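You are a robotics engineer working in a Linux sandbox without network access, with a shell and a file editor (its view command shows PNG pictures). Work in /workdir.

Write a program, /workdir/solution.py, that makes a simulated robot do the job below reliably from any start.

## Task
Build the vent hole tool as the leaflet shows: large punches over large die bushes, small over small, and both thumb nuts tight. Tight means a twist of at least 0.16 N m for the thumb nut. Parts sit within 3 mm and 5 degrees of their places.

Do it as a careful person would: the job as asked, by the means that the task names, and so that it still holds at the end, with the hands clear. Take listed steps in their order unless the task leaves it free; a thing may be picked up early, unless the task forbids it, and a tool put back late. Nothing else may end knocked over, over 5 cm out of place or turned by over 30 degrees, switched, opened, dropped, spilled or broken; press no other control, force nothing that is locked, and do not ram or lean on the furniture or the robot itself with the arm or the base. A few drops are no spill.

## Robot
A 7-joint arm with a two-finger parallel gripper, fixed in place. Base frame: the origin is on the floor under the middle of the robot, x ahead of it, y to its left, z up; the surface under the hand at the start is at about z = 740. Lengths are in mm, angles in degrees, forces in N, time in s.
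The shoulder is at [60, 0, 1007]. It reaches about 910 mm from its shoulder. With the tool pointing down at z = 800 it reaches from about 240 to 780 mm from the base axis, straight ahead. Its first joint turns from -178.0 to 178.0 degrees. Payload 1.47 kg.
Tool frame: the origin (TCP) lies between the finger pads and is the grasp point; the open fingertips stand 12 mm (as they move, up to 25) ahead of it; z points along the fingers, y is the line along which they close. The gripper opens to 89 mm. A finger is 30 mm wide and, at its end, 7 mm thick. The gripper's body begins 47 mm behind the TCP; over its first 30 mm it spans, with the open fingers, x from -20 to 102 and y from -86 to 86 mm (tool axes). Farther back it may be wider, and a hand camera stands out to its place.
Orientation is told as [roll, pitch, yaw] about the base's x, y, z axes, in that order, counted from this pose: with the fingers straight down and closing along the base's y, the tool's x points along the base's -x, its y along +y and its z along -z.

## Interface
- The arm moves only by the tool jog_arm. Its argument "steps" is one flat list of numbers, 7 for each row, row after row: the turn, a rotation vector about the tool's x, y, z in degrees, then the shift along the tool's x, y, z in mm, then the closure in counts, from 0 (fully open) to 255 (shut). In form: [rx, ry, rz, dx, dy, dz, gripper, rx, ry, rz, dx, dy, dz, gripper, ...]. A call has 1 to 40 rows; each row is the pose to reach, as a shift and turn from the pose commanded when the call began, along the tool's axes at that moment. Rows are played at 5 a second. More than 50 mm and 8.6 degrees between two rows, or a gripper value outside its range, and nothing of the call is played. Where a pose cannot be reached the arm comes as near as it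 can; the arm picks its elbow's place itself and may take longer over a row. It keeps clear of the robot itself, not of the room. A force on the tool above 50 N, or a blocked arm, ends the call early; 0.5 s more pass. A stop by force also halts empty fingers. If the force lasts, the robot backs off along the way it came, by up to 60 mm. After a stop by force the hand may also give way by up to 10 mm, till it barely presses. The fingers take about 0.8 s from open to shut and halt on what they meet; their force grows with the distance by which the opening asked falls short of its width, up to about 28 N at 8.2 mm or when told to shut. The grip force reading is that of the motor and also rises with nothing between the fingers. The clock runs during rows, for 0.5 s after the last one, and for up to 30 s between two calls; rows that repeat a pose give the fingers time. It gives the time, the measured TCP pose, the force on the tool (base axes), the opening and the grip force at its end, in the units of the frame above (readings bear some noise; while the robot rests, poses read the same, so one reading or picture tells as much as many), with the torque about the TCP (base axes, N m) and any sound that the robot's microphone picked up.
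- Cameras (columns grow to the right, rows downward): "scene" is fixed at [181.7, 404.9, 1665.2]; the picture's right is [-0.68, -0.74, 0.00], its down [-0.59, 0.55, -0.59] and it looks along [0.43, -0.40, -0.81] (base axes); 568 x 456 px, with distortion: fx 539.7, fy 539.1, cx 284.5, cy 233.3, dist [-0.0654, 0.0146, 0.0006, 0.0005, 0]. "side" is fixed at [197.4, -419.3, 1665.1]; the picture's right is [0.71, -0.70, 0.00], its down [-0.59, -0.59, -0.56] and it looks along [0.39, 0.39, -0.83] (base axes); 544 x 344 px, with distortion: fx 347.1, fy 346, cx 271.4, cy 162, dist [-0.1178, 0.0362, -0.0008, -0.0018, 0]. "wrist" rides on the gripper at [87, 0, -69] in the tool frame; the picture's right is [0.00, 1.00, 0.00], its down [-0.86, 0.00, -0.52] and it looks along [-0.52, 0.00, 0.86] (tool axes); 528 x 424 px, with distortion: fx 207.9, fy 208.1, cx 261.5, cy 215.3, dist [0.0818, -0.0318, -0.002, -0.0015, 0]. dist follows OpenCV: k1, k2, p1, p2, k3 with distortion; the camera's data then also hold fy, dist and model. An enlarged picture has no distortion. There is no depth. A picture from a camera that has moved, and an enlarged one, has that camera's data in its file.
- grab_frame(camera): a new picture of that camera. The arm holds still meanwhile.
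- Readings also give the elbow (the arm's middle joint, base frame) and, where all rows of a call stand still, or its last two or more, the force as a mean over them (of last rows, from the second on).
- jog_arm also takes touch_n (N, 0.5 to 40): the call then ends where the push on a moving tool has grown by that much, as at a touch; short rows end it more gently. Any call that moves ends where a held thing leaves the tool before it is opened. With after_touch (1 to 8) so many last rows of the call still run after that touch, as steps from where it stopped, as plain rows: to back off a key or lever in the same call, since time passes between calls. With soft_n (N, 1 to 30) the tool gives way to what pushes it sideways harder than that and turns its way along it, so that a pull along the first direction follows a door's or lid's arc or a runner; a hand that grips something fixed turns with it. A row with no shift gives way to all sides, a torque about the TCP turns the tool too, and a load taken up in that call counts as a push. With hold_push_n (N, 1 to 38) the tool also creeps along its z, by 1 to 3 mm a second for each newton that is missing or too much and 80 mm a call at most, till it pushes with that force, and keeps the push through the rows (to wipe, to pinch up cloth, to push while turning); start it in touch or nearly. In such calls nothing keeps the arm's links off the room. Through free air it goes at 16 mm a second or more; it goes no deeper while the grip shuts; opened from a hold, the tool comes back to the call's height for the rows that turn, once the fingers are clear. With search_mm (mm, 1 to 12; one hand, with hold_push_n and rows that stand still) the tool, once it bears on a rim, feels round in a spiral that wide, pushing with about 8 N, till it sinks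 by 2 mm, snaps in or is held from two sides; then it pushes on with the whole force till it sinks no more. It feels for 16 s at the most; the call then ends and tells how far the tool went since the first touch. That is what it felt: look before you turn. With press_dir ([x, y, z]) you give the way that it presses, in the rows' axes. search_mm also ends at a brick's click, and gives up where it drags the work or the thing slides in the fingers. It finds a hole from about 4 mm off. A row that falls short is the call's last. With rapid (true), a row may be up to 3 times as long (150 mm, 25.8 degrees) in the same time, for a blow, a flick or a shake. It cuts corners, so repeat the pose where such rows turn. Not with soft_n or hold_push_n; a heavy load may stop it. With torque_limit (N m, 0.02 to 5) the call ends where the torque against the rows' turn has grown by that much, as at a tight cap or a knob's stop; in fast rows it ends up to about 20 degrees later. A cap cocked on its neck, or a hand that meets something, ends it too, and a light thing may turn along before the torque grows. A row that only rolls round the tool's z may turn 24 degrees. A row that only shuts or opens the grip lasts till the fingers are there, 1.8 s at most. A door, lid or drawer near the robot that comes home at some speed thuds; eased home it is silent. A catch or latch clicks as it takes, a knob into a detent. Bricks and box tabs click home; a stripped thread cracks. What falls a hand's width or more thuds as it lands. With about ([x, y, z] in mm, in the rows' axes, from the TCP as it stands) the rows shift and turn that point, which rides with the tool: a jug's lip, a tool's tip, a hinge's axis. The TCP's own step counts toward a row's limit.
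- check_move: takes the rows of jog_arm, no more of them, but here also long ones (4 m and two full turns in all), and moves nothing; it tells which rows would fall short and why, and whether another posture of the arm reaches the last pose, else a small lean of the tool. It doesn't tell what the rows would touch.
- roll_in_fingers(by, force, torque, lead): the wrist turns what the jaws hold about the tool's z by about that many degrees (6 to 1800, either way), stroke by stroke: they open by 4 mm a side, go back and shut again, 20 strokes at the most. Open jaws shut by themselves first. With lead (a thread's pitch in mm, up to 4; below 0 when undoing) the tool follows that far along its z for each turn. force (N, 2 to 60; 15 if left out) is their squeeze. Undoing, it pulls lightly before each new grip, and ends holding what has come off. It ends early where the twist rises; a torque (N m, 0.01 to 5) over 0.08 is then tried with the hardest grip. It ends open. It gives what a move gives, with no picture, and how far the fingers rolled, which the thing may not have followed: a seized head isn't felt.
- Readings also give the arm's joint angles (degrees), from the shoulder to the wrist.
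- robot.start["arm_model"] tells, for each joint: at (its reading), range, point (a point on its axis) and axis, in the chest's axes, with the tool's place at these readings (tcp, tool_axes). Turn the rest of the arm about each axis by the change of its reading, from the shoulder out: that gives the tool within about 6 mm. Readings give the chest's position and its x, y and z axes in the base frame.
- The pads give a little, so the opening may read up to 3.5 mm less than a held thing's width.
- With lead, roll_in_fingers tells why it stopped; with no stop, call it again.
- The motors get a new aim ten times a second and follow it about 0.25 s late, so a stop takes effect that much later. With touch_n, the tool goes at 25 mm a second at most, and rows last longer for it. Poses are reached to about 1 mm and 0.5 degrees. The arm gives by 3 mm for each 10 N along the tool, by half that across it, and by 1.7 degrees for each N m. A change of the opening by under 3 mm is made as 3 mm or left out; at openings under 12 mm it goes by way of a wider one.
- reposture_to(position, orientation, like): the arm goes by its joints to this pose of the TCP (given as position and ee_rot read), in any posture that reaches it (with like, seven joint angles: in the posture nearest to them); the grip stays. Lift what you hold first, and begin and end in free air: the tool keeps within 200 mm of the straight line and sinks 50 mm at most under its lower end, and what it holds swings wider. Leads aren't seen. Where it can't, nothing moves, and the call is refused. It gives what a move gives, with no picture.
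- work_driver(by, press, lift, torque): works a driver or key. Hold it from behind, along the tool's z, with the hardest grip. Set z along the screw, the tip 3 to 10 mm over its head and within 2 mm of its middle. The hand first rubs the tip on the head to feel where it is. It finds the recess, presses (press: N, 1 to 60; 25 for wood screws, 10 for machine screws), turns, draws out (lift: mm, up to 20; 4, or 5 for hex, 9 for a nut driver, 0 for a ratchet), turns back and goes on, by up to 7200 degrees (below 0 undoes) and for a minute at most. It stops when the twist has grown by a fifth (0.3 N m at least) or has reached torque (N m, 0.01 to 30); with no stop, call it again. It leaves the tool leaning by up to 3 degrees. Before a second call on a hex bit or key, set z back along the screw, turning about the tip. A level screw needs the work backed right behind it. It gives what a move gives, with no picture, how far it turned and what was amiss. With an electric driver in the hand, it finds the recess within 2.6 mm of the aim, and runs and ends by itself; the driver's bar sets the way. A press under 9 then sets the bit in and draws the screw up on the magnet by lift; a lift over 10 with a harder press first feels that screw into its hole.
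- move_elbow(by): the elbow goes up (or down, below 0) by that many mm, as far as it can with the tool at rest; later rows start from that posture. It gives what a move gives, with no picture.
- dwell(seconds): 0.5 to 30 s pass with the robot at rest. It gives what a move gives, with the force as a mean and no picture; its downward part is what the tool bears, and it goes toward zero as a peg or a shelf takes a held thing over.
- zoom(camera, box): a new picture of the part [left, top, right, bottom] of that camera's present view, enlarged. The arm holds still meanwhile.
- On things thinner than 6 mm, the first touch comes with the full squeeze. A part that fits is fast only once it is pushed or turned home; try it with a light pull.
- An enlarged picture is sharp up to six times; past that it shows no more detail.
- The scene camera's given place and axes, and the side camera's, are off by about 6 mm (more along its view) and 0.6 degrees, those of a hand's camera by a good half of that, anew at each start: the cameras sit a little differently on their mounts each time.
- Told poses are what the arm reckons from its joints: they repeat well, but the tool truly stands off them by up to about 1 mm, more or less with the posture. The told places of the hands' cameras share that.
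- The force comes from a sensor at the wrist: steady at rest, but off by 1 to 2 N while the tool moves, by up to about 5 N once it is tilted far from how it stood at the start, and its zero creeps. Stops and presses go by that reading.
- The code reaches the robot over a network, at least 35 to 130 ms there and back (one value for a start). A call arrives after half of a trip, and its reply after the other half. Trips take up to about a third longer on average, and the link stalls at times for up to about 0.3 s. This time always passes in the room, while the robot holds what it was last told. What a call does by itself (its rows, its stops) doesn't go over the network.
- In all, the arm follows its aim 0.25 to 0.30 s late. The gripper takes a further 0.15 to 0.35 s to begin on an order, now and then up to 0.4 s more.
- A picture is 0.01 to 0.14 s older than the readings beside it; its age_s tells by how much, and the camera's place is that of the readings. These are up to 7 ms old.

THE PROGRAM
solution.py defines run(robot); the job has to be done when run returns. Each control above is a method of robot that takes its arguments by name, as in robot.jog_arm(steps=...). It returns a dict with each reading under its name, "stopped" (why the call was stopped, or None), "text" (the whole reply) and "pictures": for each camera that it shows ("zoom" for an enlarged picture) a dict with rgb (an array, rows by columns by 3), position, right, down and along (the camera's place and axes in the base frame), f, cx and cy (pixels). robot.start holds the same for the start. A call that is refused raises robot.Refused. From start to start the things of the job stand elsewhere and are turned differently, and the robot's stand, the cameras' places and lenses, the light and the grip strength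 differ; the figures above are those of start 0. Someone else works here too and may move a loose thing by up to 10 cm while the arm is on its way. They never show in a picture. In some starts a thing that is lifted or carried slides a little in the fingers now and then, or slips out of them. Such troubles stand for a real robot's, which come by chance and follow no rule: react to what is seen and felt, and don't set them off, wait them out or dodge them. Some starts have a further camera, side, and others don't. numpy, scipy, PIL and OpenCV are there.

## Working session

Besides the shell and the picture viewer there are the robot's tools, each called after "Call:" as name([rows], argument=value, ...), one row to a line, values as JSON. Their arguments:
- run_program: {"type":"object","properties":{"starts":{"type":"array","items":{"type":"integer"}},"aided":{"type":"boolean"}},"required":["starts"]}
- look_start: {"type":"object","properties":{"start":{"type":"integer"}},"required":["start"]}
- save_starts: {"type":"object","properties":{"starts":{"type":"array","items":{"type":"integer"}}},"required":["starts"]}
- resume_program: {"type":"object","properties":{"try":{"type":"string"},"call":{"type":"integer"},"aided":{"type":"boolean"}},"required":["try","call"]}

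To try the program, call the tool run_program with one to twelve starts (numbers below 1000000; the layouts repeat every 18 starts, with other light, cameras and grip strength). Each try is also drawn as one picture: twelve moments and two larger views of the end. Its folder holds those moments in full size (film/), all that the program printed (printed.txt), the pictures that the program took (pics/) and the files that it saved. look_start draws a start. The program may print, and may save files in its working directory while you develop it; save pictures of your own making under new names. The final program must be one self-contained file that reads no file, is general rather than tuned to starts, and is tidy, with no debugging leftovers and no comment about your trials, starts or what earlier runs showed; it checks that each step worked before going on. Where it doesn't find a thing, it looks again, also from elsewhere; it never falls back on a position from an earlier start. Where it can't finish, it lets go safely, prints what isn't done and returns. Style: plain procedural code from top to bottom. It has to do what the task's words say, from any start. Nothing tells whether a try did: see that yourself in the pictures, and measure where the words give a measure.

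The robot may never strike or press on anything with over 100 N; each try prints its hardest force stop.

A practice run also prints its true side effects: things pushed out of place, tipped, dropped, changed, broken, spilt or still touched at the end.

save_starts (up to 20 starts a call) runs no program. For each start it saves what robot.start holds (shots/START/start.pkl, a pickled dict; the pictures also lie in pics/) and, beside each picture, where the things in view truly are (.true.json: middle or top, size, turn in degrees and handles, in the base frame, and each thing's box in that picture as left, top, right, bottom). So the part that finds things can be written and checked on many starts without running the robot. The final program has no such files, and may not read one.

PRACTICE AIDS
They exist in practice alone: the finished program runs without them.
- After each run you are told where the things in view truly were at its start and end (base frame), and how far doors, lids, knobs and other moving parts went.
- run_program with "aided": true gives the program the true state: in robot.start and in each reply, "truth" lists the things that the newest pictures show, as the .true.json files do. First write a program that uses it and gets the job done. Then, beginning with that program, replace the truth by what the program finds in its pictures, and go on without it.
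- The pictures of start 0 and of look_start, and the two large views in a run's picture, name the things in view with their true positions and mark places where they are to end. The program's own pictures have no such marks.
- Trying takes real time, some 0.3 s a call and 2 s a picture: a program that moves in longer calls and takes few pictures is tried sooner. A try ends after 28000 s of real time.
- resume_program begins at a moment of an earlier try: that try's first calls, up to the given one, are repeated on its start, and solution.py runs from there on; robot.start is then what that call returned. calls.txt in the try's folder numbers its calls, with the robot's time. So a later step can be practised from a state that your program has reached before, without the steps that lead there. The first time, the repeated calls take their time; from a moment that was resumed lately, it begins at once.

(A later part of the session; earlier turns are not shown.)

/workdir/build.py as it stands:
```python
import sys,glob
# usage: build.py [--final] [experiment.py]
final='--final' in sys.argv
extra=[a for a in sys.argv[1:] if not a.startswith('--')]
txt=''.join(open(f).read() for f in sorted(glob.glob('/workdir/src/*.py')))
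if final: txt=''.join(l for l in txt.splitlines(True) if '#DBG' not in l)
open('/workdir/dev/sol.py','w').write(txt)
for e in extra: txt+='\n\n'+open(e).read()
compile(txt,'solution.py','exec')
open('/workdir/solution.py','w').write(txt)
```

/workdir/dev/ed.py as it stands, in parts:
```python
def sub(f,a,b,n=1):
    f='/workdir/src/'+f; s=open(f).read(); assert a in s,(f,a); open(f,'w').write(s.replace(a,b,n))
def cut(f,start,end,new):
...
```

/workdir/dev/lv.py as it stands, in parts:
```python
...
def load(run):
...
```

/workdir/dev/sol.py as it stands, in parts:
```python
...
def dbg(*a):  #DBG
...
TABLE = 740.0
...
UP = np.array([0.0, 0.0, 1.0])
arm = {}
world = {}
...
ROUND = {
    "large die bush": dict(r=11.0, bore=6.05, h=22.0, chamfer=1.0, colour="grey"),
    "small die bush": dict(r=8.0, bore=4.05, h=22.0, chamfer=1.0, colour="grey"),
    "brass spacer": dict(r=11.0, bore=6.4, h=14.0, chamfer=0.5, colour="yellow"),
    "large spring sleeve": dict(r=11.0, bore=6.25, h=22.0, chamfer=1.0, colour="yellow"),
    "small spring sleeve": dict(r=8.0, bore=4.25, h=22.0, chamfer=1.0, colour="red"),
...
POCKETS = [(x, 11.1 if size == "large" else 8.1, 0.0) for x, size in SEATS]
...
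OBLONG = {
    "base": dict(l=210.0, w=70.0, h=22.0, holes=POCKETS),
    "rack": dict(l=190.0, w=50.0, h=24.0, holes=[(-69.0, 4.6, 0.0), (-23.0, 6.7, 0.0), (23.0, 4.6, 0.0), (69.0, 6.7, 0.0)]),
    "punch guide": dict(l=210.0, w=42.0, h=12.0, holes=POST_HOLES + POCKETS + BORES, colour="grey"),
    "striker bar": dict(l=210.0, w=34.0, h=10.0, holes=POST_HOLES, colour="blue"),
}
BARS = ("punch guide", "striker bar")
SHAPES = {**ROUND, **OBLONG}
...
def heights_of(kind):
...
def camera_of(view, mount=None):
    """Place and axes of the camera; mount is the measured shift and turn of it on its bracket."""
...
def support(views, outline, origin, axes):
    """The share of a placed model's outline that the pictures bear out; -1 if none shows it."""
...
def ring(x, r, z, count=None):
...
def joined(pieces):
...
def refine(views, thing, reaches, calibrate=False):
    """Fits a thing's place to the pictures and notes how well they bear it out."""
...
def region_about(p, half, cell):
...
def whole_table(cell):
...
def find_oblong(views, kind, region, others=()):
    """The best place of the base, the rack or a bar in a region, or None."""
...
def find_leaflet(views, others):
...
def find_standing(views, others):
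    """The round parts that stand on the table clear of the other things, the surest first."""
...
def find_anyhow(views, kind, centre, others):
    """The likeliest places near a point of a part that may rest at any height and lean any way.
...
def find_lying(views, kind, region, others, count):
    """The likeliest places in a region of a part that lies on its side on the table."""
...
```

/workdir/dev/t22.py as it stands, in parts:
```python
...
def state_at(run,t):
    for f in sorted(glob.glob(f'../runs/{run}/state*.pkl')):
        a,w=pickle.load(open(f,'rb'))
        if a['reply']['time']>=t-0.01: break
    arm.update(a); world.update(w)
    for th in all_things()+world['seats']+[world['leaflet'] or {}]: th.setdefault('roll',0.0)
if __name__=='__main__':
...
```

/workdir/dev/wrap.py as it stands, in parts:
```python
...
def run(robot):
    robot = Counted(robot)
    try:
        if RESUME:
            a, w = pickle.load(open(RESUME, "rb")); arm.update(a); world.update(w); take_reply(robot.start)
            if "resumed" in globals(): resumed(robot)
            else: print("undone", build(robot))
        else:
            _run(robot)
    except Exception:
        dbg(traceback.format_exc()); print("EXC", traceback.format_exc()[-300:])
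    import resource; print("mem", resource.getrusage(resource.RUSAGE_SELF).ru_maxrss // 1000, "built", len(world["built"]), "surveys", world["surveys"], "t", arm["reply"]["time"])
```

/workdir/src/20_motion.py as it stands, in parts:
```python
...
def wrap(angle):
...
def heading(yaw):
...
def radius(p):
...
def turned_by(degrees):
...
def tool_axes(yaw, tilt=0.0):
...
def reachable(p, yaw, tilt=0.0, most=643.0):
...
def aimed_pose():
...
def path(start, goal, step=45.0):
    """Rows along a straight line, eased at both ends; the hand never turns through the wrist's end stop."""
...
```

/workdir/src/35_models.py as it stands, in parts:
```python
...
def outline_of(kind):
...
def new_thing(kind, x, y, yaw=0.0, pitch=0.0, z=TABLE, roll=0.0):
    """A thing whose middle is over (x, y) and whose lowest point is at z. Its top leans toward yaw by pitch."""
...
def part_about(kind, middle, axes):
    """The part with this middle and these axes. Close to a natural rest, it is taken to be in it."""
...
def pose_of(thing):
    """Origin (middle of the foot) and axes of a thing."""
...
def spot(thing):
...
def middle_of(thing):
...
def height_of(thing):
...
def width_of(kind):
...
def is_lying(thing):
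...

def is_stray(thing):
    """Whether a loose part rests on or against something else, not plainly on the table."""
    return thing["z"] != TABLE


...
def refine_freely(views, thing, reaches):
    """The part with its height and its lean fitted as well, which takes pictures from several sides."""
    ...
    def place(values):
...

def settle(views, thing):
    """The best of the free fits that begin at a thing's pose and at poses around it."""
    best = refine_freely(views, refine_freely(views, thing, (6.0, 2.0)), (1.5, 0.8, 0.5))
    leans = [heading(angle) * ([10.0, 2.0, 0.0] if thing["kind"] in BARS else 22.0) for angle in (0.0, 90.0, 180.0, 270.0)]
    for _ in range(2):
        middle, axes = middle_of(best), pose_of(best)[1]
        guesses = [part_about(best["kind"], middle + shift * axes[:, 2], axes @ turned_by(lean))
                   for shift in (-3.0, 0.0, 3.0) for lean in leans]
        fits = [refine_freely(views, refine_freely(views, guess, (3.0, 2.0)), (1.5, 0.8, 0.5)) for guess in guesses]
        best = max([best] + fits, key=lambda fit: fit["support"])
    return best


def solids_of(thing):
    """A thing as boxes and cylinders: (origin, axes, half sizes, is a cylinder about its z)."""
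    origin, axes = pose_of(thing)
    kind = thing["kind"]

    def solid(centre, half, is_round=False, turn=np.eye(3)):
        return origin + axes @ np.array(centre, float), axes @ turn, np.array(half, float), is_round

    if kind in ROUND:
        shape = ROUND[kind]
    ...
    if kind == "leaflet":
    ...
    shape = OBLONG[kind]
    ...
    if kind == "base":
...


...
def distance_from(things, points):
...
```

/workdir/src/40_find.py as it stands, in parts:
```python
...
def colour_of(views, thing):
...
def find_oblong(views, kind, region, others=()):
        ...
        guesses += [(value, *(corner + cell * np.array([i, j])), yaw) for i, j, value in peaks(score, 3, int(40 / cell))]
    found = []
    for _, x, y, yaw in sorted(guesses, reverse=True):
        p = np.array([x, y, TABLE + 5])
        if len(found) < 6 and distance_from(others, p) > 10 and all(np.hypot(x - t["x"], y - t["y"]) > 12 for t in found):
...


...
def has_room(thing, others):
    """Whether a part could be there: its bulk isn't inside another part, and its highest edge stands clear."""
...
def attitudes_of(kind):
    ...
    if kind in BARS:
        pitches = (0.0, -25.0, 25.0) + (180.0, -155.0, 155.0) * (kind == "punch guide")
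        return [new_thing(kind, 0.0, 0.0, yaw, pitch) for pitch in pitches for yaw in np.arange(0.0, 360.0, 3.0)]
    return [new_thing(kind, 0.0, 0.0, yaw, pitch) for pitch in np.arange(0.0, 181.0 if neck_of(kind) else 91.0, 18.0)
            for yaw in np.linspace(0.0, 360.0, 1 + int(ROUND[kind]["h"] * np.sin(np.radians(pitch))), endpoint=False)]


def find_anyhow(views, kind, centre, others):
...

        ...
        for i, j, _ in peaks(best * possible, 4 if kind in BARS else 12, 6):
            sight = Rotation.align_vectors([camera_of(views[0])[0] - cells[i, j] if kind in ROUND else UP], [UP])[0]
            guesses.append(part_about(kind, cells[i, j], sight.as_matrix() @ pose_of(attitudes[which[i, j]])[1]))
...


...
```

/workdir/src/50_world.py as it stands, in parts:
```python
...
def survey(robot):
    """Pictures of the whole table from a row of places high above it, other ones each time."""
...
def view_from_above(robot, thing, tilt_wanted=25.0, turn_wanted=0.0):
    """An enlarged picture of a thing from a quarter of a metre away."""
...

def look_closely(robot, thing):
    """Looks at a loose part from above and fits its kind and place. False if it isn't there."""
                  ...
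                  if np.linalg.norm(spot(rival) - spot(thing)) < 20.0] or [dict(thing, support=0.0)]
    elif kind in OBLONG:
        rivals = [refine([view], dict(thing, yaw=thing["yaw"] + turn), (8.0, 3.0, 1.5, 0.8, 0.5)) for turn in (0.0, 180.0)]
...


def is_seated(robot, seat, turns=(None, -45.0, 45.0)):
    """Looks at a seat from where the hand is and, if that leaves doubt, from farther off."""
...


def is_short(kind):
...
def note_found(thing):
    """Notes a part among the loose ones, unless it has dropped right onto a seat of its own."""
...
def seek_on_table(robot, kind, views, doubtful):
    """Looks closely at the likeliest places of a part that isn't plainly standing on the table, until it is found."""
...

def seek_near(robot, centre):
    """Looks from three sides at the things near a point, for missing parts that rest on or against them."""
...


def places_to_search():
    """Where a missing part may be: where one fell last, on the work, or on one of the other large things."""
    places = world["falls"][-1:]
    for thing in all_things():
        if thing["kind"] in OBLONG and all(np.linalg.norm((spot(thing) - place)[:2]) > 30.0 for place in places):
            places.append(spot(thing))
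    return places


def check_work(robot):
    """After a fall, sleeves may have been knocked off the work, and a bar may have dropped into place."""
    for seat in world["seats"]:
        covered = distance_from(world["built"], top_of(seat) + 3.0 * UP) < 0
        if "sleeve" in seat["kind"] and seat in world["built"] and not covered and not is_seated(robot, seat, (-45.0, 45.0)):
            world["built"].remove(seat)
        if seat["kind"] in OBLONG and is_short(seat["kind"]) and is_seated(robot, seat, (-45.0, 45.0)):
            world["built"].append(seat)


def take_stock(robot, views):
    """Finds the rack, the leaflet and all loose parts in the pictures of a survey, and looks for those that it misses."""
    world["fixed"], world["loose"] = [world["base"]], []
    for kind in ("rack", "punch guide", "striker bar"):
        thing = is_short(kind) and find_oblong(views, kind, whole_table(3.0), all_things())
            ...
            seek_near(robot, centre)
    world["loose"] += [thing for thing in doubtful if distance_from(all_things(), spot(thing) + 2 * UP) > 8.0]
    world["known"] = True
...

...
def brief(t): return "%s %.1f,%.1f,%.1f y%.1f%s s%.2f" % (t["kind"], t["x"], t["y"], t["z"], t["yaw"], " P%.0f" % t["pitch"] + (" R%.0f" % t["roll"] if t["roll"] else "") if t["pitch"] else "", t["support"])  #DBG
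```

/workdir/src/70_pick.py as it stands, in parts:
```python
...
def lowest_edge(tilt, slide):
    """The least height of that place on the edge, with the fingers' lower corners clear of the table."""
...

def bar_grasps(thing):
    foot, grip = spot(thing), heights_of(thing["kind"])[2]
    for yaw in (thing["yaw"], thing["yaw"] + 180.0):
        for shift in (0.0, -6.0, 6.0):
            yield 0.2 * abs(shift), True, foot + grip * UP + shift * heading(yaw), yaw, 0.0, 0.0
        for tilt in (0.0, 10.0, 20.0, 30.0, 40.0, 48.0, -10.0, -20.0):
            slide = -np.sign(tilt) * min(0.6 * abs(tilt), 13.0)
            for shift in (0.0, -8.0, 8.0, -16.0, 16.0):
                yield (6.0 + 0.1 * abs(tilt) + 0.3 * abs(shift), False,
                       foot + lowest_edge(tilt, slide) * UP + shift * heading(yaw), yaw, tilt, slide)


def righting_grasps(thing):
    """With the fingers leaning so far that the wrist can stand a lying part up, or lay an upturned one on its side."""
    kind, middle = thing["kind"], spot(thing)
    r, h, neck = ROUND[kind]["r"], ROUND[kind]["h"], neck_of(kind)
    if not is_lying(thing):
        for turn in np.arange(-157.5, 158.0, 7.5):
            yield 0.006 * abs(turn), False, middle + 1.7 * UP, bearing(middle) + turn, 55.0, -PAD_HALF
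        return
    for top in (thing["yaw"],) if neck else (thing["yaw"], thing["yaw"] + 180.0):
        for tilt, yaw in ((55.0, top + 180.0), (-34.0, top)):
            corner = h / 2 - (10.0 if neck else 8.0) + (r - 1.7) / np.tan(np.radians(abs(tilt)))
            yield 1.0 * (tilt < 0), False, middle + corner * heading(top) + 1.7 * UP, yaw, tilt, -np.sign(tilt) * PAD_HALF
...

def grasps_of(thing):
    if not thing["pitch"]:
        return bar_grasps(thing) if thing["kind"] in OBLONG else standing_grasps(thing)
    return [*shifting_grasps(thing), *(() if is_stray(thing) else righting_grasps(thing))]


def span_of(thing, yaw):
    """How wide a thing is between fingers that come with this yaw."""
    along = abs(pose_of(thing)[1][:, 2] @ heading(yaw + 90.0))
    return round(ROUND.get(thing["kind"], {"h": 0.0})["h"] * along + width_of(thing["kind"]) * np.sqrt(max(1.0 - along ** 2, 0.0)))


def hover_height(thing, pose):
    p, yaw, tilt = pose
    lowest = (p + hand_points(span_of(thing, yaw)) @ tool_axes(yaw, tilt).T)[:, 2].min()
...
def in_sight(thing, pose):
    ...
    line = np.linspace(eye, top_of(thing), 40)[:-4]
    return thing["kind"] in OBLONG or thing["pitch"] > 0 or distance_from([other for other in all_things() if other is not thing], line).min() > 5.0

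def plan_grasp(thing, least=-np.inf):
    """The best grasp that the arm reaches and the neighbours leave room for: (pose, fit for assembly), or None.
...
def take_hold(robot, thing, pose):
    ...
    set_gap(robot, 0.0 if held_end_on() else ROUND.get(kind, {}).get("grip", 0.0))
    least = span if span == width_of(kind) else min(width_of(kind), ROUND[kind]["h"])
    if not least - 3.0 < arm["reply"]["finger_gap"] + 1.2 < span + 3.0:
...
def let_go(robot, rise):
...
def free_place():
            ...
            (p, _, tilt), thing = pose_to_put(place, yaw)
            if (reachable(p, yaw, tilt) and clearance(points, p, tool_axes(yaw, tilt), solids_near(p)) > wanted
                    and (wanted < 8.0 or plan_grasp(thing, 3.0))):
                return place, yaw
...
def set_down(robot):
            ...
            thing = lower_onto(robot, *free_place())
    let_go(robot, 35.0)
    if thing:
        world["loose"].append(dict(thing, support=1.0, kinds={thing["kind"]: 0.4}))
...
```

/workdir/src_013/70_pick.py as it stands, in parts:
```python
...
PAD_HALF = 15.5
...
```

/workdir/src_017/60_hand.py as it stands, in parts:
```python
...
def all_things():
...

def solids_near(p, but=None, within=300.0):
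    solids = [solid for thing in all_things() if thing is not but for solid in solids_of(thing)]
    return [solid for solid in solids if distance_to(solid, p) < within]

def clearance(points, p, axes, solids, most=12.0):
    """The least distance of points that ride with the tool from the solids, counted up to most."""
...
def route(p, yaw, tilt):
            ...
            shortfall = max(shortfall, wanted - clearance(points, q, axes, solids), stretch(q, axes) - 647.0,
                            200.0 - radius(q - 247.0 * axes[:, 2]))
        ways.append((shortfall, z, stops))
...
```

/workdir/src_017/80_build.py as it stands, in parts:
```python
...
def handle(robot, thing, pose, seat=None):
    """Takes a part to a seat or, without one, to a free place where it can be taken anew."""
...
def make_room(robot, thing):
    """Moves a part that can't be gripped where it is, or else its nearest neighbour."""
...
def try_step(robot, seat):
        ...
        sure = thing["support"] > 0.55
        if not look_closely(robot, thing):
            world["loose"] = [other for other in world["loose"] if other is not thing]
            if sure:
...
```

View /workdir/pics/a.png

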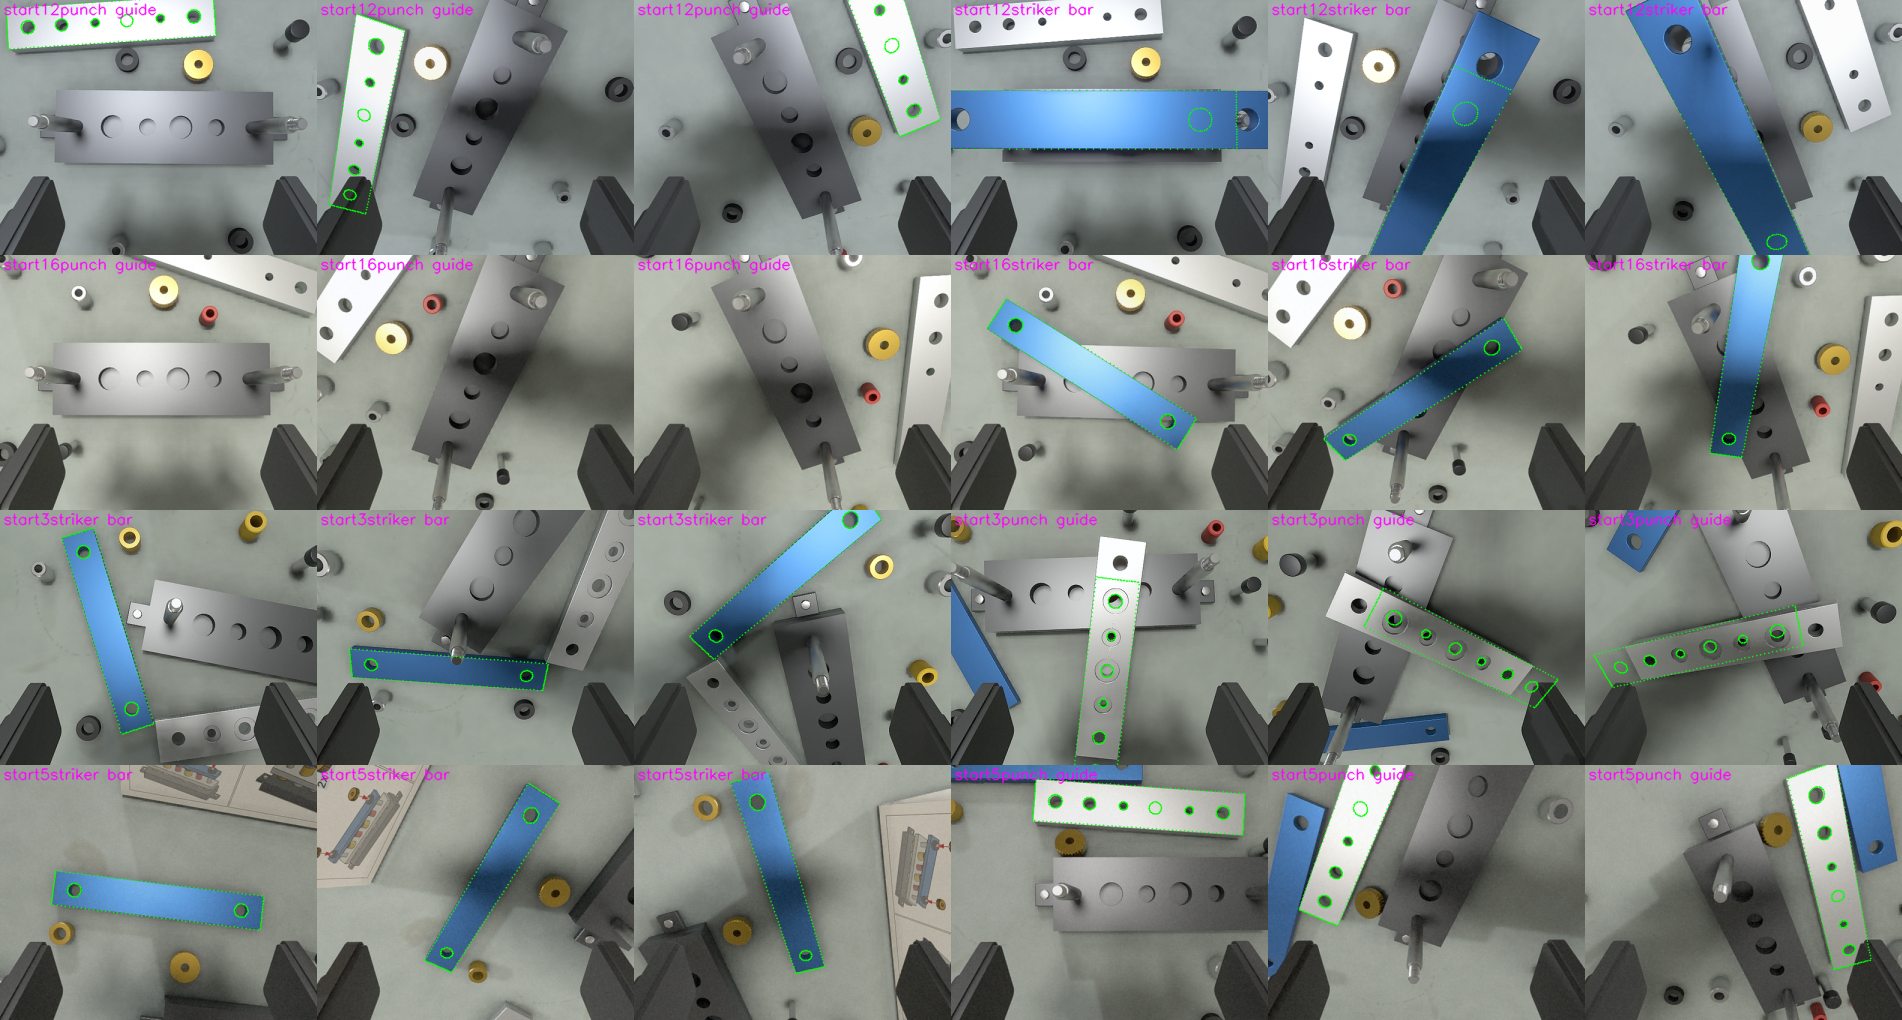

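```bash
cd /workdir/dev; cat > /tmp/e2.py <<'EOF'
import sys; sys.path.insert(0,'/workdir/dev')
from ed import *
cut('35_models.py','def settle(','def solids_of','''def ways_round(bar):
    """A bar in its place, either end first and, for the guide, either side up."""
    signs = ([1, 1, 1], [-1, -1, 1]) + ([1, -1, -1], [-1, 1, -1]) * (bar["kind"] == "punch guide")
    return [part_about(bar["kind"], middle_of(bar), pose_of(bar)[1] * sign) for sign in signs]


def poses_around(views, thing):
    """Poses that a fit may take one for the other: a round part leaning otherwise, a bar shifted by a hole or turned."""
    kind, middle, axes = thing["kind"], middle_of(thing), pose_of(thing)[1]
    if kind in ROUND:
        return [part_about(kind, middle + shift * axes[:, 2], axes @ turned_by(22.0 * heading(angle)))
                for shift in (-3.0, 0.0, 3.0) for angle in (0.0, 90.0, 180.0, 270.0)]
    shifts = np.outer(np.arange(-70.0, 71.0, 2.0), axes[:, 0])
    return [part_about(kind, middle + max(shifts, key=lambda shift: support(views, outline_of(kind), origin + shift, turned)), turned)
            for origin, turned in map(pose_of, ways_round(thing))]


def settle(views, thing):
    """The best of the free fits that begin at a thing's pose and at poses around it."""
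    best = refine_freely(views, refine_freely(views, thing, (6.0, 2.0)), (1.5, 0.8, 0.5))
    for _ in range(2):
        fits = [refine_freely(views, refine_freely(views, guess, (3.0, 2.0)), (1.5, 0.8, 0.5)) for guess in poses_around(views, best)]
        best = max([best] + fits, key=lambda fit: fit["support"])
    return best


''')
sub('40_find.py','''        pitches = (0.0, -25.0, 25.0) + (180.0, -155.0, 155.0) * (kind == "punch guide")
        return [new_thing(kind, 0.0, 0.0, yaw, pitch) for pitch in pitches for yaw in np.arange(0.0, 360.0, 3.0)]
''','''        return [new_thing(kind, 0.0, 0.0, yaw, pitch) for pitch in (0.0, -25.0, 25.0) for yaw in np.arange(0.0, 360.0, 3.0)]
''')
cut('40_find.py','''            sight = Rotation.align_vectors''','''    found = []
    for thing in sorted(fitted, key=lambda thing: -thing["support"]):
        if thing["support"] > 0.35''','''            sight = Rotation.align_vectors([camera_of(views[0])[0] - cells[i, j]], [UP])[0].as_matrix()
            axes = pose_of(attitudes[which[i, j]])[1]
            guesses.append(part_about(kind, cells[i, j], sight @ axes if kind in ROUND else axes))
    fitted = [refine_freely(views, refine_freely(views, guess, (9.0, 2.0)), (2.0, 1.2, 0.7))
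              for guess in guesses if colour_of(views[:1], guess) == SHAPES[kind]["colour"]]
    if kind in BARS:
        fitted = [settle(views, bar) for bar in sorted(fitted, key=lambda bar: -bar["support"] * has_room(bar, others))[:4]]
''')
EOF
python3 /tmp/e2.py; cd ..; python3 build.py; cd dev;  python3 t22.py 017_start12 017_start3 | cut -c1-260
```

```text
017_start12 280.3 punch guide
    anyhow 36 ['punch guide 666.3,53.9,740.0 y-85.8 P180 s0.84']
      23.1s [' 666.3,53.9,740.0 y-85.8 P180 s0.84', ' 666.3,53.9,740.0 y-85.8 P180 s0.84', ' 666.3,53.9,740.0 y-85.8 P180 s0.84', ' 614.3,49.3,742.0 y101.1 P-24 R6 s0.13']
017_start12 356.7 striker bar
    anyhow 36 ['striker bar 559.7,6.0,848.3 y89.9 s0.92']
      14.3s [' 559.7,6.0,848.3 y89.9 s0.92', ' 559.7,6.0,848.3 y89.9 s0.92', ' 556.9,-15.0,798.5 y-90.3 P-23 R-9 s0.25', ' 564.5,2.5,833.0 y80.4 P-19 R-12 s0.20']
017_start3 97.9 striker bar
    anyhow 36 ['striker bar 538.6,143.9,740.0 y28.3 s0.92']
      14.2s [' 538.6,143.9,740.0 y28.3 s0.92', ' 538.6,143.9,740.0 y28.4 s0.92', ' 538.6,143.9,740.0 y-151.6 s0.92', ' 537.8,144.9,737.9 y26.8 P4 R12 s0.46']
017_start3 153.3 punch guide
    anyhow 36 ['punch guide 500.4,-14.4,740.1 y171.2 P-171 R1 s0.78']
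      24.4s [' 500.4,-14.4,740.1 y171.2 P-171 R1 s0.78', ' 500.3,-14.4,740.1 y171.2 P-171 R1 s0.78', ' 500.3,-14.4,740.1 y171.2 P-171 R1 s0.78', ' 500.3,-14.4,740.1 y171.2 P-171 R1 s0.78']
202
```

```bash
cd /workdir/dev; cat > t23.py <<'EOF'
from t22 import *
sol.dbg=lambda *a:None
import os
def cb(views,bar):
    o,A=pose_of(bar); z=12.0*(A[2,2]>0)
    rims=joined([ring(x,r,z) for x,r,_ in POCKETS])
    return support(views,lambda eye:rims,o,A)
for run in sorted(glob.glob('../runs/01[567]_*')):
    run=run.split('/')[-1]
    if not os.path.exists(f'../runs/{run}/log.pkl'): continue
    L=load(run); out=[]
    for l in [l for l in L if l['tag']=='look punch guide'][:3]:
        try: state_at(run,l['time'])
        except Exception: continue
        b=find_oblong([l],'punch guide',region_about(l['target'],30,1.5))
        if b: 
            w=[refine([l],x,(3.0,1.5,0.8,0.5)) for x in ways_round(b)]
            best=max(w,key=lambda t:t['support'])
            out.append('%s cb %.2f'%(' '.join('%.2f'%x['support'] for x in w),cb([l],best)))
    print(run,out)
EOF
python3 t23.py
```

```text
Traceback (most recent call last):
  File "/workdir/dev/t23.py", line 15, in <module>
    b=find_oblong([l],'punch guide',region_about(l['target'],30,1.5))
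  File "/workdir/dev/sol.py", line 860, in find_oblong
    found += [refine(shown, new_thing(kind, x, y, yaw + turn), (5.0, 2.5, 1.2)) for turn in (0, 180)]
              ~~~~~~^^^^^^^^^^^^^^^^^^^^^^^^^^^^^^^^^^^^^^^^^^^^^^^^^^^^^^^^^^^
  File "/workdir/dev/sol.py", line 697, in refine
    values = fit_edges(views, outline_in_place(thing), lambda v: pose_of({**thing, **dict(zip(names, v))}),
                              ~~~~~~~~~~~~~~~~^^^^^^^
  File "/workdir/dev/sol.py", line 681, in outline_in_place
    others = [other for other in world["fixed"] + world["built"] if distance_from([other], spot(thing)) < 100.0
                                                                    ~~~~~~~~~~~~~^^^^^^^^^^^^^^^^^^^^^^
  File "/workdir/dev/sol.py", line 780, in distance_from
    gaps = [distance_to(solid, points) for thing in things for solid in solids_of(thing)]
                                                                        ~~~~~~~~~^^^^^^^
  File "/workdir/dev/sol.py", line 746, in solids_of
    origin, axes = pose_of(thing)
                   ~~~~~~~^^^^^^^
  File "/workdir/dev/sol.py", line 643, in pose_of
    if thing["pitch"] == 0.0:
       ~~~~~^^^^^^^^^
KeyError: 'pitch'
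```

```bash
cd /workdir/dev; sed -i "s/th.setdefault('roll',0.0)/th.setdefault('roll',0.0); th.setdefault('pitch',0.0)/" t22.py; python3 t23.py
```

```text
015_start11 ['0.83 0.42 0.96 0.66 cb 0.57']
015_start17 []
015_start19 []
015_start20 ['0.79 0.45 0.93 0.67 cb 0.50']
015_start21 []
015_start23 ['0.85 0.45 0.96 0.67 cb 0.62']
015_start25 ['0.78 0.45 0.93 0.67 cb 0.46']
015_start28 []
015_start30 ['0.87 0.44 0.95 0.67 cb 0.68']
015_start31 ['0.85 0.45 0.94 0.67 cb 0.65']
015_start6 ['0.79 0.44 0.94 0.66 cb 0.47']
015_start9 ['0.84 0.43 0.95 0.66 cb 0.61', '0.80 0.42 0.94 0.63 cb 0.51']
016_start19 ['0.82 0.41 0.95 0.63 cb 0.55']
016_start21 []
016_start24 ['0.79 0.46 0.95 0.69 cb 0.45']
016_start26 ['0.81 0.48 0.94 0.67 cb 0.56']
016_start27 ['0.85 0.43 0.95 0.65 cb 0.63', '0.77 0.40 0.91 0.61 cb 0.49', '0.54 0.41 0.83 0.59 cb -0.00']
016_start28 ['0.80 0.47 0.95 0.69 cb 0.48']
016_start29 []
016_start32 ['0.54 0.37 0.68 0.39 cb 0.34', '0.57 0.38 0.71 0.49 cb 0.34', '0.77 0.43 0.92 0.64 cb 0.46']
016_start34 ['0.87 0.44 0.96 0.66 cb 0.68', '0.88 0.43 0.96 0.65 cb 0.70']
016_start35 ['0.77 0.42 0.88 0.63 cb 0.52', '0.79 0.42 0.88 0.63 cb 0.54']
016_start9 ['0.86 0.44 0.96 0.66 cb 0.64', '0.80 0.42 0.94 0.62 cb 0.51']
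017_start0 []
017_start1 ['0.77 0.44 0.94 0.67 cb 0.38']
017_start10 []
017_start12 ['0.80 0.42 0.85 0.60 cb 0.61']
017_start13 ['0.82 0.44 0.95 0.66 cb 0.55']
017_start15 ['0.83 0.42 0.93 0.63 cb 0.58']
017_start16 ['0.85 0.44 0.96 0.65 cb 0.63']
017_start2 ['0.81 0.41 0.93 0.63 cb 0.56']
017_start3 ['0.87 0.44 0.95 0.67 cb 0.70']
017_start4 ['0.80 0.43 0.89 0.64 cb 0.54']
017_start5 ['0.81 0.41 0.92 0.61 cb 0.55']
017_start7 ['0.82 0.44 0.95 0.67 cb 0.55']
```

```bash
cd /workdir/dev; cat > /tmp/e3.py <<'EOF'
import sys; sys.path.insert(0,'/workdir/dev')
from ed import *
sub('35_models.py','def is_stray(thing):','''def stands_on_end(thing):
    return thing["kind"] in BARS and thing["pitch"] == 90.0


def is_stray(thing):''')
cut('50_world.py','def look_closely(','def is_seated','''def with_true_side(views, thing):
    """A nut or the guide, the way up that the pictures show: only its underside has a collar, only its top counterbores."""
    kind, (origin, axes) = thing["kind"], pose_of(thing)
    if kind == "thumb nut" and not thing["pitch"] and not is_stray(thing):
        collar = ring(0.0, ROUND[kind]["shank"], ROUND[kind]["h"])
        dbg(" collar %.2f" % support(views, lambda eye: collar, origin, axes))  #DBG
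        return dict(thing, pitch=180.0 * (support(views, lambda eye: collar, origin, axes) > 0.25))
    if kind == "punch guide" and world["falls"]:
        rims = joined([ring(x, r, OBLONG[kind]["h"] * (axes[2, 2] > 0)) for x, r, _ in POCKETS])
        dbg(" counterbores %.2f" % support(views, lambda eye: rims, origin, axes))  #DBG
        if (support(views, lambda eye: rims, origin, axes) > 0.15) != (axes[2, 2] > 0):
            over = part_about(kind, middle_of(thing), axes * [1.0, -1.0, -1.0])
            return dict(over, support=max(thing["support"], support(views, outline_of(kind), *pose_of(over))))
    return thing


def look_closely(robot, thing):
    """Looks at a loose part from above and fits its kind and place. False if it isn't there."""
    arm["tag"] = "look " + thing["kind"]  #DBG
    kind, views = thing["kind"], [view_from_above(robot, thing, 31.0 if is_lying(thing) else 25.0)]
    alike = [kind] if kind in BARS else [other for other in ROUND if ROUND[other]["colour"] == ROUND[kind]["colour"]]
    if is_stray(thing):
        views += [view_from_above(robot, thing, 9.0, turn) for turn in (-67.5, 67.5)]
        rivals = [settle(views, part_about(other, middle_of(thing), pose_of(thing)[1])) for other in alike]
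    elif kind in BARS:
        rivals = [refine(views, dict(thing, yaw=thing["yaw"] + turn), (8.0, 3.0, 1.5, 0.8, 0.5)) for turn in (0.0, 180.0)]
    elif is_lying(thing):
        region = region_about(spot(thing), 40.0, 0.5)
        rivals = [rival for other in alike for rival in find_lying(views, other, region, world["fixed"], 3)
                  if np.linalg.norm(spot(rival) - spot(thing)) < 20.0] or [dict(thing, support=0.0)]
    elif thing["pitch"] and kind != "thumb nut":
        rivals = [refine(views, dict(thing), (12.0, 1.5, 0.8, 0.5))]
    else:
        rivals = [refine(views, dict(thing, kind=other, pitch=0.0), (12.0, 1.5, 0.8, 0.5)) for other in alike]
    best = with_true_side(views, max(rivals, key=lambda rival: rival["support"] + thing["kinds"].get(rival["kind"], 0.25)))
    dbg(" look", brief(thing), "->", brief(best), [brief(t) for t in sorted(rivals, key=lambda t: -t["support"])[1:2]])  #DBG
    thing.update(best, kinds={best["kind"]: best["support"]})
    return thing["support"] > 0.48 and (not is_stray(thing) or has_room(thing, things_but(thing)))


''')
sub('60_hand.py','''def solids_near(p, but=None, within=300.0):
    solids = [solid for thing in all_things() if thing is not but for solid in solids_of(thing)]
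''','''def things_but(thing):
    return [other for other in all_things() if other is not thing]


def solids_near(p, but=None, within=300.0):
    solids = [solid for thing in things_but(but) for solid in solids_of(thing)]
''')
sub('70_pick.py','''    return thing["kind"] in OBLONG or thing["pitch"] > 0 or distance_from([other for other in all_things() if other is not thing], line).min() > 5.0''',
'''    return thing["kind"] in BARS or thing["pitch"] > 0 or distance_from(things_but(thing), line).min() > 5.0''')
cut('50_world.py','def seek_near(','def check_work','''def places_to_search():
    """Where a missing part may be: where one fell last, on the work, or on one of the other large things."""
    places = world["falls"][-1:]
    for thing in all_things():
        if thing["kind"] in OBLONG and all(np.linalg.norm((spot(thing) - place)[:2]) > 30.0 for place in places):
            places.append(spot(thing))
    return places


def seek_on_things(robot, kinds):
    """Looks from three sides at the larger things, for missing parts that rest on or against them."""
    for centre in places_to_search():
        if any(map(is_short, kinds)):
            arm["tag"] = "near"  #DBG
            area = new_thing("base", *centre[:2], z=TABLE + 80.0 * (kinds == BARS))
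            views = [view_from_above(robot, area, tilt, turn) for tilt, turn in ((33.0, 0.0), (9.0, -67.5), (9.0, 67.5))]
            for kind in filter(is_short, kinds):
                for thing in find_anyhow(views, kind, centre, all_things())[:2]:
                    if is_short(kind) and look_closely(robot, thing):
                        note_found(thing)


''')
cut('50_world.py','    for kind in ("rack", "punch guide"','    world["loose"] += [thing for thing in doubtful','''    for kind in ("rack", *BARS):
        thing = is_short(kind) and find_oblong(views, kind, whole_table(3.0), all_things())
        world["loose" if kind in BARS else "fixed"] += [thing] if thing else []
    world["leaflet"] = world["leaflet"] or find_leaflet(views, all_things())
    world["fixed"] += [world["leaflet"]] if world["leaflet"] else []
    if world["falls"]:
        check_work(robot)
    seek_on_things(robot, BARS)
    standing = find_standing(views, all_things())
    world["loose"] += [thing for thing in standing if thing["support"] > 0.55]
    doubtful = [thing for thing in standing if thing["support"] <= 0.55]
    for kind in filter(is_short, ROUND):
        seek_on_table(robot, kind, views, doubtful)
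    seek_on_things(robot, ROUND)
''')
sub('60_hand.py','''                            200.0 - radius(q - 247.0 * axes[:, 2]))''','''                            200.0 - radius(q - 247.0 * axes[:, 2]), TABLE + wanted - q[2] - (points @ axes[2]).min())''')
cut('70_pick.py','def bar_grasps(','def righting_grasps','''def bar_grasps(thing):
    kind, along = thing["kind"], pose_of(thing)[1][:, 0]
    under = middle_of(thing) - OBLONG[kind]["h"] / 2 * UP
    for yaw in (thing["yaw"], thing["yaw"] + 180.0):
        for shift in () if thing["pitch"] else (0.0, -6.0, 6.0):
            yield 0.2 * abs(shift), True, under + heights_of(kind)[2] * UP + shift * along, yaw, 0.0, 0.0
        for tilt in (0.0, 10.0, 20.0, 30.0, 40.0, 48.0, -10.0, -20.0):
            slide = -np.sign(tilt) * min(0.6 * abs(tilt), 13.0)
            for shift in (0.0, -8.0, 8.0, -16.0, 16.0, -28.0, 28.0)[:7 if is_stray(thing) else 5]:
                for higher in (0.0, 3.0) if is_stray(thing) else (0.0,):
                    yield (6.0 + 0.1 * abs(tilt) + 0.3 * abs(shift) + higher, False,
                           under + (lowest_edge(tilt, slide) + higher) * UP + shift * along, yaw, tilt, slide)


def overturning_grasps(bar):
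    """With the fingers leaning so far that the wrist can stand an upturned bar on its end, and then lay it down top up."""
    if stands_on_end(bar):
        corner = middle_of(bar) - (OBLONG[bar["kind"]]["h"] / 2 - 1.7) * heading(bar["yaw"]) + 2.5 * UP
        return [(0.0, False, corner, bar["yaw"] + 180.0, 55.0, PAD_HALF)]
    return [(0.0, False, spot(bar) + 1.7 * UP + 2.5 * heading(yaw), yaw, 55.0, -PAD_HALF) for yaw in (bar["yaw"], bar["yaw"] + 180.0)]


''')
cut('70_pick.py','def grasps_of(','def hover_height','''def grasps_of(thing):
    toppled = thing["pitch"] and not is_stray(thing)
    if thing["kind"] in BARS:
        return [*(() if stands_on_end(thing) else bar_grasps(thing)), *(overturning_grasps(thing) if toppled else ())]
    return [*(shifting_grasps if thing["pitch"] else standing_grasps)(thing), *(righting_grasps(thing) if toppled else ())]


def span_of(thing, yaw):
    """How wide a thing is between fingers that come with this yaw."""
    along = abs(pose_of(thing)[1][:, 2] @ heading(yaw + 90.0))
    return round(SHAPES[thing["kind"]]["h"] * along + width_of(thing["kind"]) * np.sqrt(max(1.0 - along ** 2, 0.0)))


''')
sub('70_pick.py','''    least = span if span == width_of(kind) else min(width_of(kind), ROUND[kind]["h"])''',
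'''    least = width_of(kind) if kind in BARS or span == width_of(kind) else min(width_of(kind), ROUND[kind]["h"])''')
sub('70_pick.py','''            if (reachable(p, yaw, tilt) and clearance(points, p, tool_axes(yaw, tilt), solids_near(p)) > wanted
''','''            if (reachable(p, yaw, tilt) and reachable(p + height_of(thing) * UP, yaw, tilt)
                    and clearance(points, p, tool_axes(yaw, tilt), solids_near(p)) > wanted
''')
sub('70_pick.py','    let_go(robot, 35.0)\n','    let_go(robot, max(hover_height(thing, aimed_pose()), 35.0) if thing else 35.0)\n')
sub('80_build.py','        if not look_closely(robot, thing):\n','        if not stands_on_end(thing) and not look_closely(robot, thing):\n')
import re,glob
for f in ('70_pick.py','80_build.py'):
    s=open('/workdir/src/'+f).read().replace('in OBLONG','in BARS'); open('/workdir/src/'+f,'w').write(s)
sub('50_world.py','if seat["kind"] in OBLONG and is_short','if seat["kind"] in BARS and is_short')
EOF
python3 /tmp/e3.py; cd ..
cat > dev/e_flip.py <<'EOF'
RESUME = "%s"
def resumed(robot):
    for th in all_things() + world["seats"] + [world["leaflet"]]: th.setdefault("roll", 0.0)
    take_stock(robot, survey(robot))
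    for kind in BARS:
        seat = [s for s in world["seats"] if s["kind"] == kind][0]
        for k in range(6):
            bar = [t for t in world["loose"] if t["kind"] == kind]
            if not world["known"] or not bar: take_stock(robot, survey(robot)); continue
            if not stands_on_end(bar[0]): look_closely(robot, bar[0])
            if not bar[0]["pitch"] and not is_stray(bar[0]): break
            grasp = plan_grasp(bar[0]); dbg("GRASP", grasp)
            if grasp: handle(robot, bar[0], grasp[0])
            else: make_room(robot, bar[0])
EOF
ls runs/017_start12/ runs/017_start3 runs/017_start16 runs/017_start5| grep state; grep -h DROPPED runs/017_start{12,3,16,5}/dbg.txt; tail -n 2 runs/017_start12/calls.txt | cut -c1-200
```

```text
state0141.pkl
state0203.pkl
state0115.pkl
state0177.pkl
state0081.pkl
state0128.pkl
state0081.pkl
state0125.pkl
 256.2 DROPPED punch guide call 109
 333.2 DROPPED striker bar call 171
  77.1 DROPPED striker bar call 49
 127.8 DROPPED punch guide call 93
 165.6 DROPPED punch guide call 83
 244.9 DROPPED striker bar call 145
  74.5 DROPPED striker bar call 49
 130.5 DROPPED punch guide call 93
206 373.4 s reposture_to
207 376.3 s jog_arm
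```

```bash
cd /workdir; python3 - <<'EOF'
s=open('dev/e_flip.py').read().replace('RESUME = "%s"\n','RESUME = "auto"\n'); open('dev/e_flip.py','w').write(s)
s=open('dev/wrap.py').read()
s=s.replace('''            a, w = pickle.load(open(RESUME, "rb")); arm.update(a)''','''            path = RESUME
            if path == "auto":
                import glob
                def off(f):
                    r = pickle.load(open(f, "rb"))[0]["reply"]
                    return np.abs(np.array(r["position"]) - robot.start["position"]).sum() + 0.01 * abs(r["time"] - robot.start["time"])
                path = min(open("/workdir/dev/resume.txt").read().split(), key=off); print(path, off(path))
            a, w = pickle.load(open(path, "rb")); arm.update(a)''')
open('dev/wrap.py','w').write(s)
EOF
ls /workdir/runs/017_start12/state0203.pkl /workdir/runs/017_start3/state0125.pkl /workdir/runs/017_start3/state012*.pkl /workdir/runs/017_start16/state0177.pkl /workdir/runs/017_start5/state012*.pkl 2>/dev/null | sort -u | tee dev/resume.txt; python3 build.py dev/wrap.py dev/e_flip.py
```

```text
/workdir/runs/017_start12/state0203.pkl
/workdir/runs/017_start16/state0177.pkl
/workdir/runs/017_start3/state0128.pkl
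/workdir/runs/017_start5/state0125.pkl
```

Call:
resume_program(try="017_start12", call=203)

```text
start 12: the program ran to its end; ended at 1020 s after 250 calls; force stops 0; side effects: none; picture: runs/018_start12/film.png
truly, at the start (base frame, mm): large die bush middle [541.0, 176.0, 751.0], turned 179.0 degrees; large spring sleeve middle [498.0, -384.0, 751.0], turned 92.0 degrees; large punch middle [649.0, -121.0, 760.0], turned 112.0 degrees; small die bush middle [710.0, 28.0, 751.0], turned 78.0 degrees; small spring sleeve middle [599.0, -499.0, 751.0], turned -107.0 degrees; small punch middle [461.0, -307.0, 760.0], turned -166.0 degrees; large die bush middle [416.0, 135.0, 751.0], turned 118.0 degrees; large spring sleeve middle [757.0, -358.0, 751.0], turned -17.0 degrees; large punch middle [790.0, -246.0, 760.0], turned -178.0 degrees; small die bush middle [442.0, 44.0, 751.0], turned -11.0 degrees; small spring sleeve middle [545.0, -194.0, 751.0], turned 131.0 degrees; small punch middle [755.0, -72.0, 760.0], turned 179.0 degrees; punch guide middle [634.0, 308.0, 746.0], turned -91.0 degrees; striker bar middle [709.0, 315.0, 745.0], turned -81.0 degrees; brass spacer middle [506.0, 340.0, 747.0], turned -39.0 degrees; buffer ring middle [446.0, -79.0, 744.0], turned -70.0 degrees
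truly, at the end (base frame, mm): large die bush middle [541.0, 176.0, 751.0], turned 179.0 degrees; large spring sleeve middle [498.0, -384.0, 751.0], turned 92.0 degrees; large punch middle [649.0, -121.0, 760.0], turned 112.0 degrees; small die bush middle [735.0, 36.0, 748.0], turned 112.0 degrees; small spring sleeve middle [599.0, -499.0, 751.0], turned -107.0 degrees; small punch middle [461.0, -307.0, 760.0], turned -166.0 degrees; large die bush middle [416.0, 135.0, 751.0], turned 118.0 degrees; large spring sleeve middle [757.0, -358.0, 751.0], turned -17.0 degrees; large punch middle [790.0, -246.0, 760.0], turned -178.0 degrees; small die bush middle [442.0, 44.0, 751.0], turned -11.0 degrees; small spring sleeve middle [545.0, -194.0, 751.0], turned 131.0 degrees; small punch middle [777.0, -61.0, 752.0], turned -165.0 degrees; punch guide middle [663.0, 269.0, 746.0], turned 114.0 degrees; striker bar middle [713.0, -1.0, 745.0], turned -62.0 degrees; brass spacer middle [506.0, 340.0, 747.0], turned -39.0 degrees; buffer ring middle [446.0, -79.0, 744.0], turned -70.0 degrees
/workdir/runs/017_start12/state0203.pkl 0.20100000000004514
mem 536 built 0 surveys 5 t 1020.0
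```

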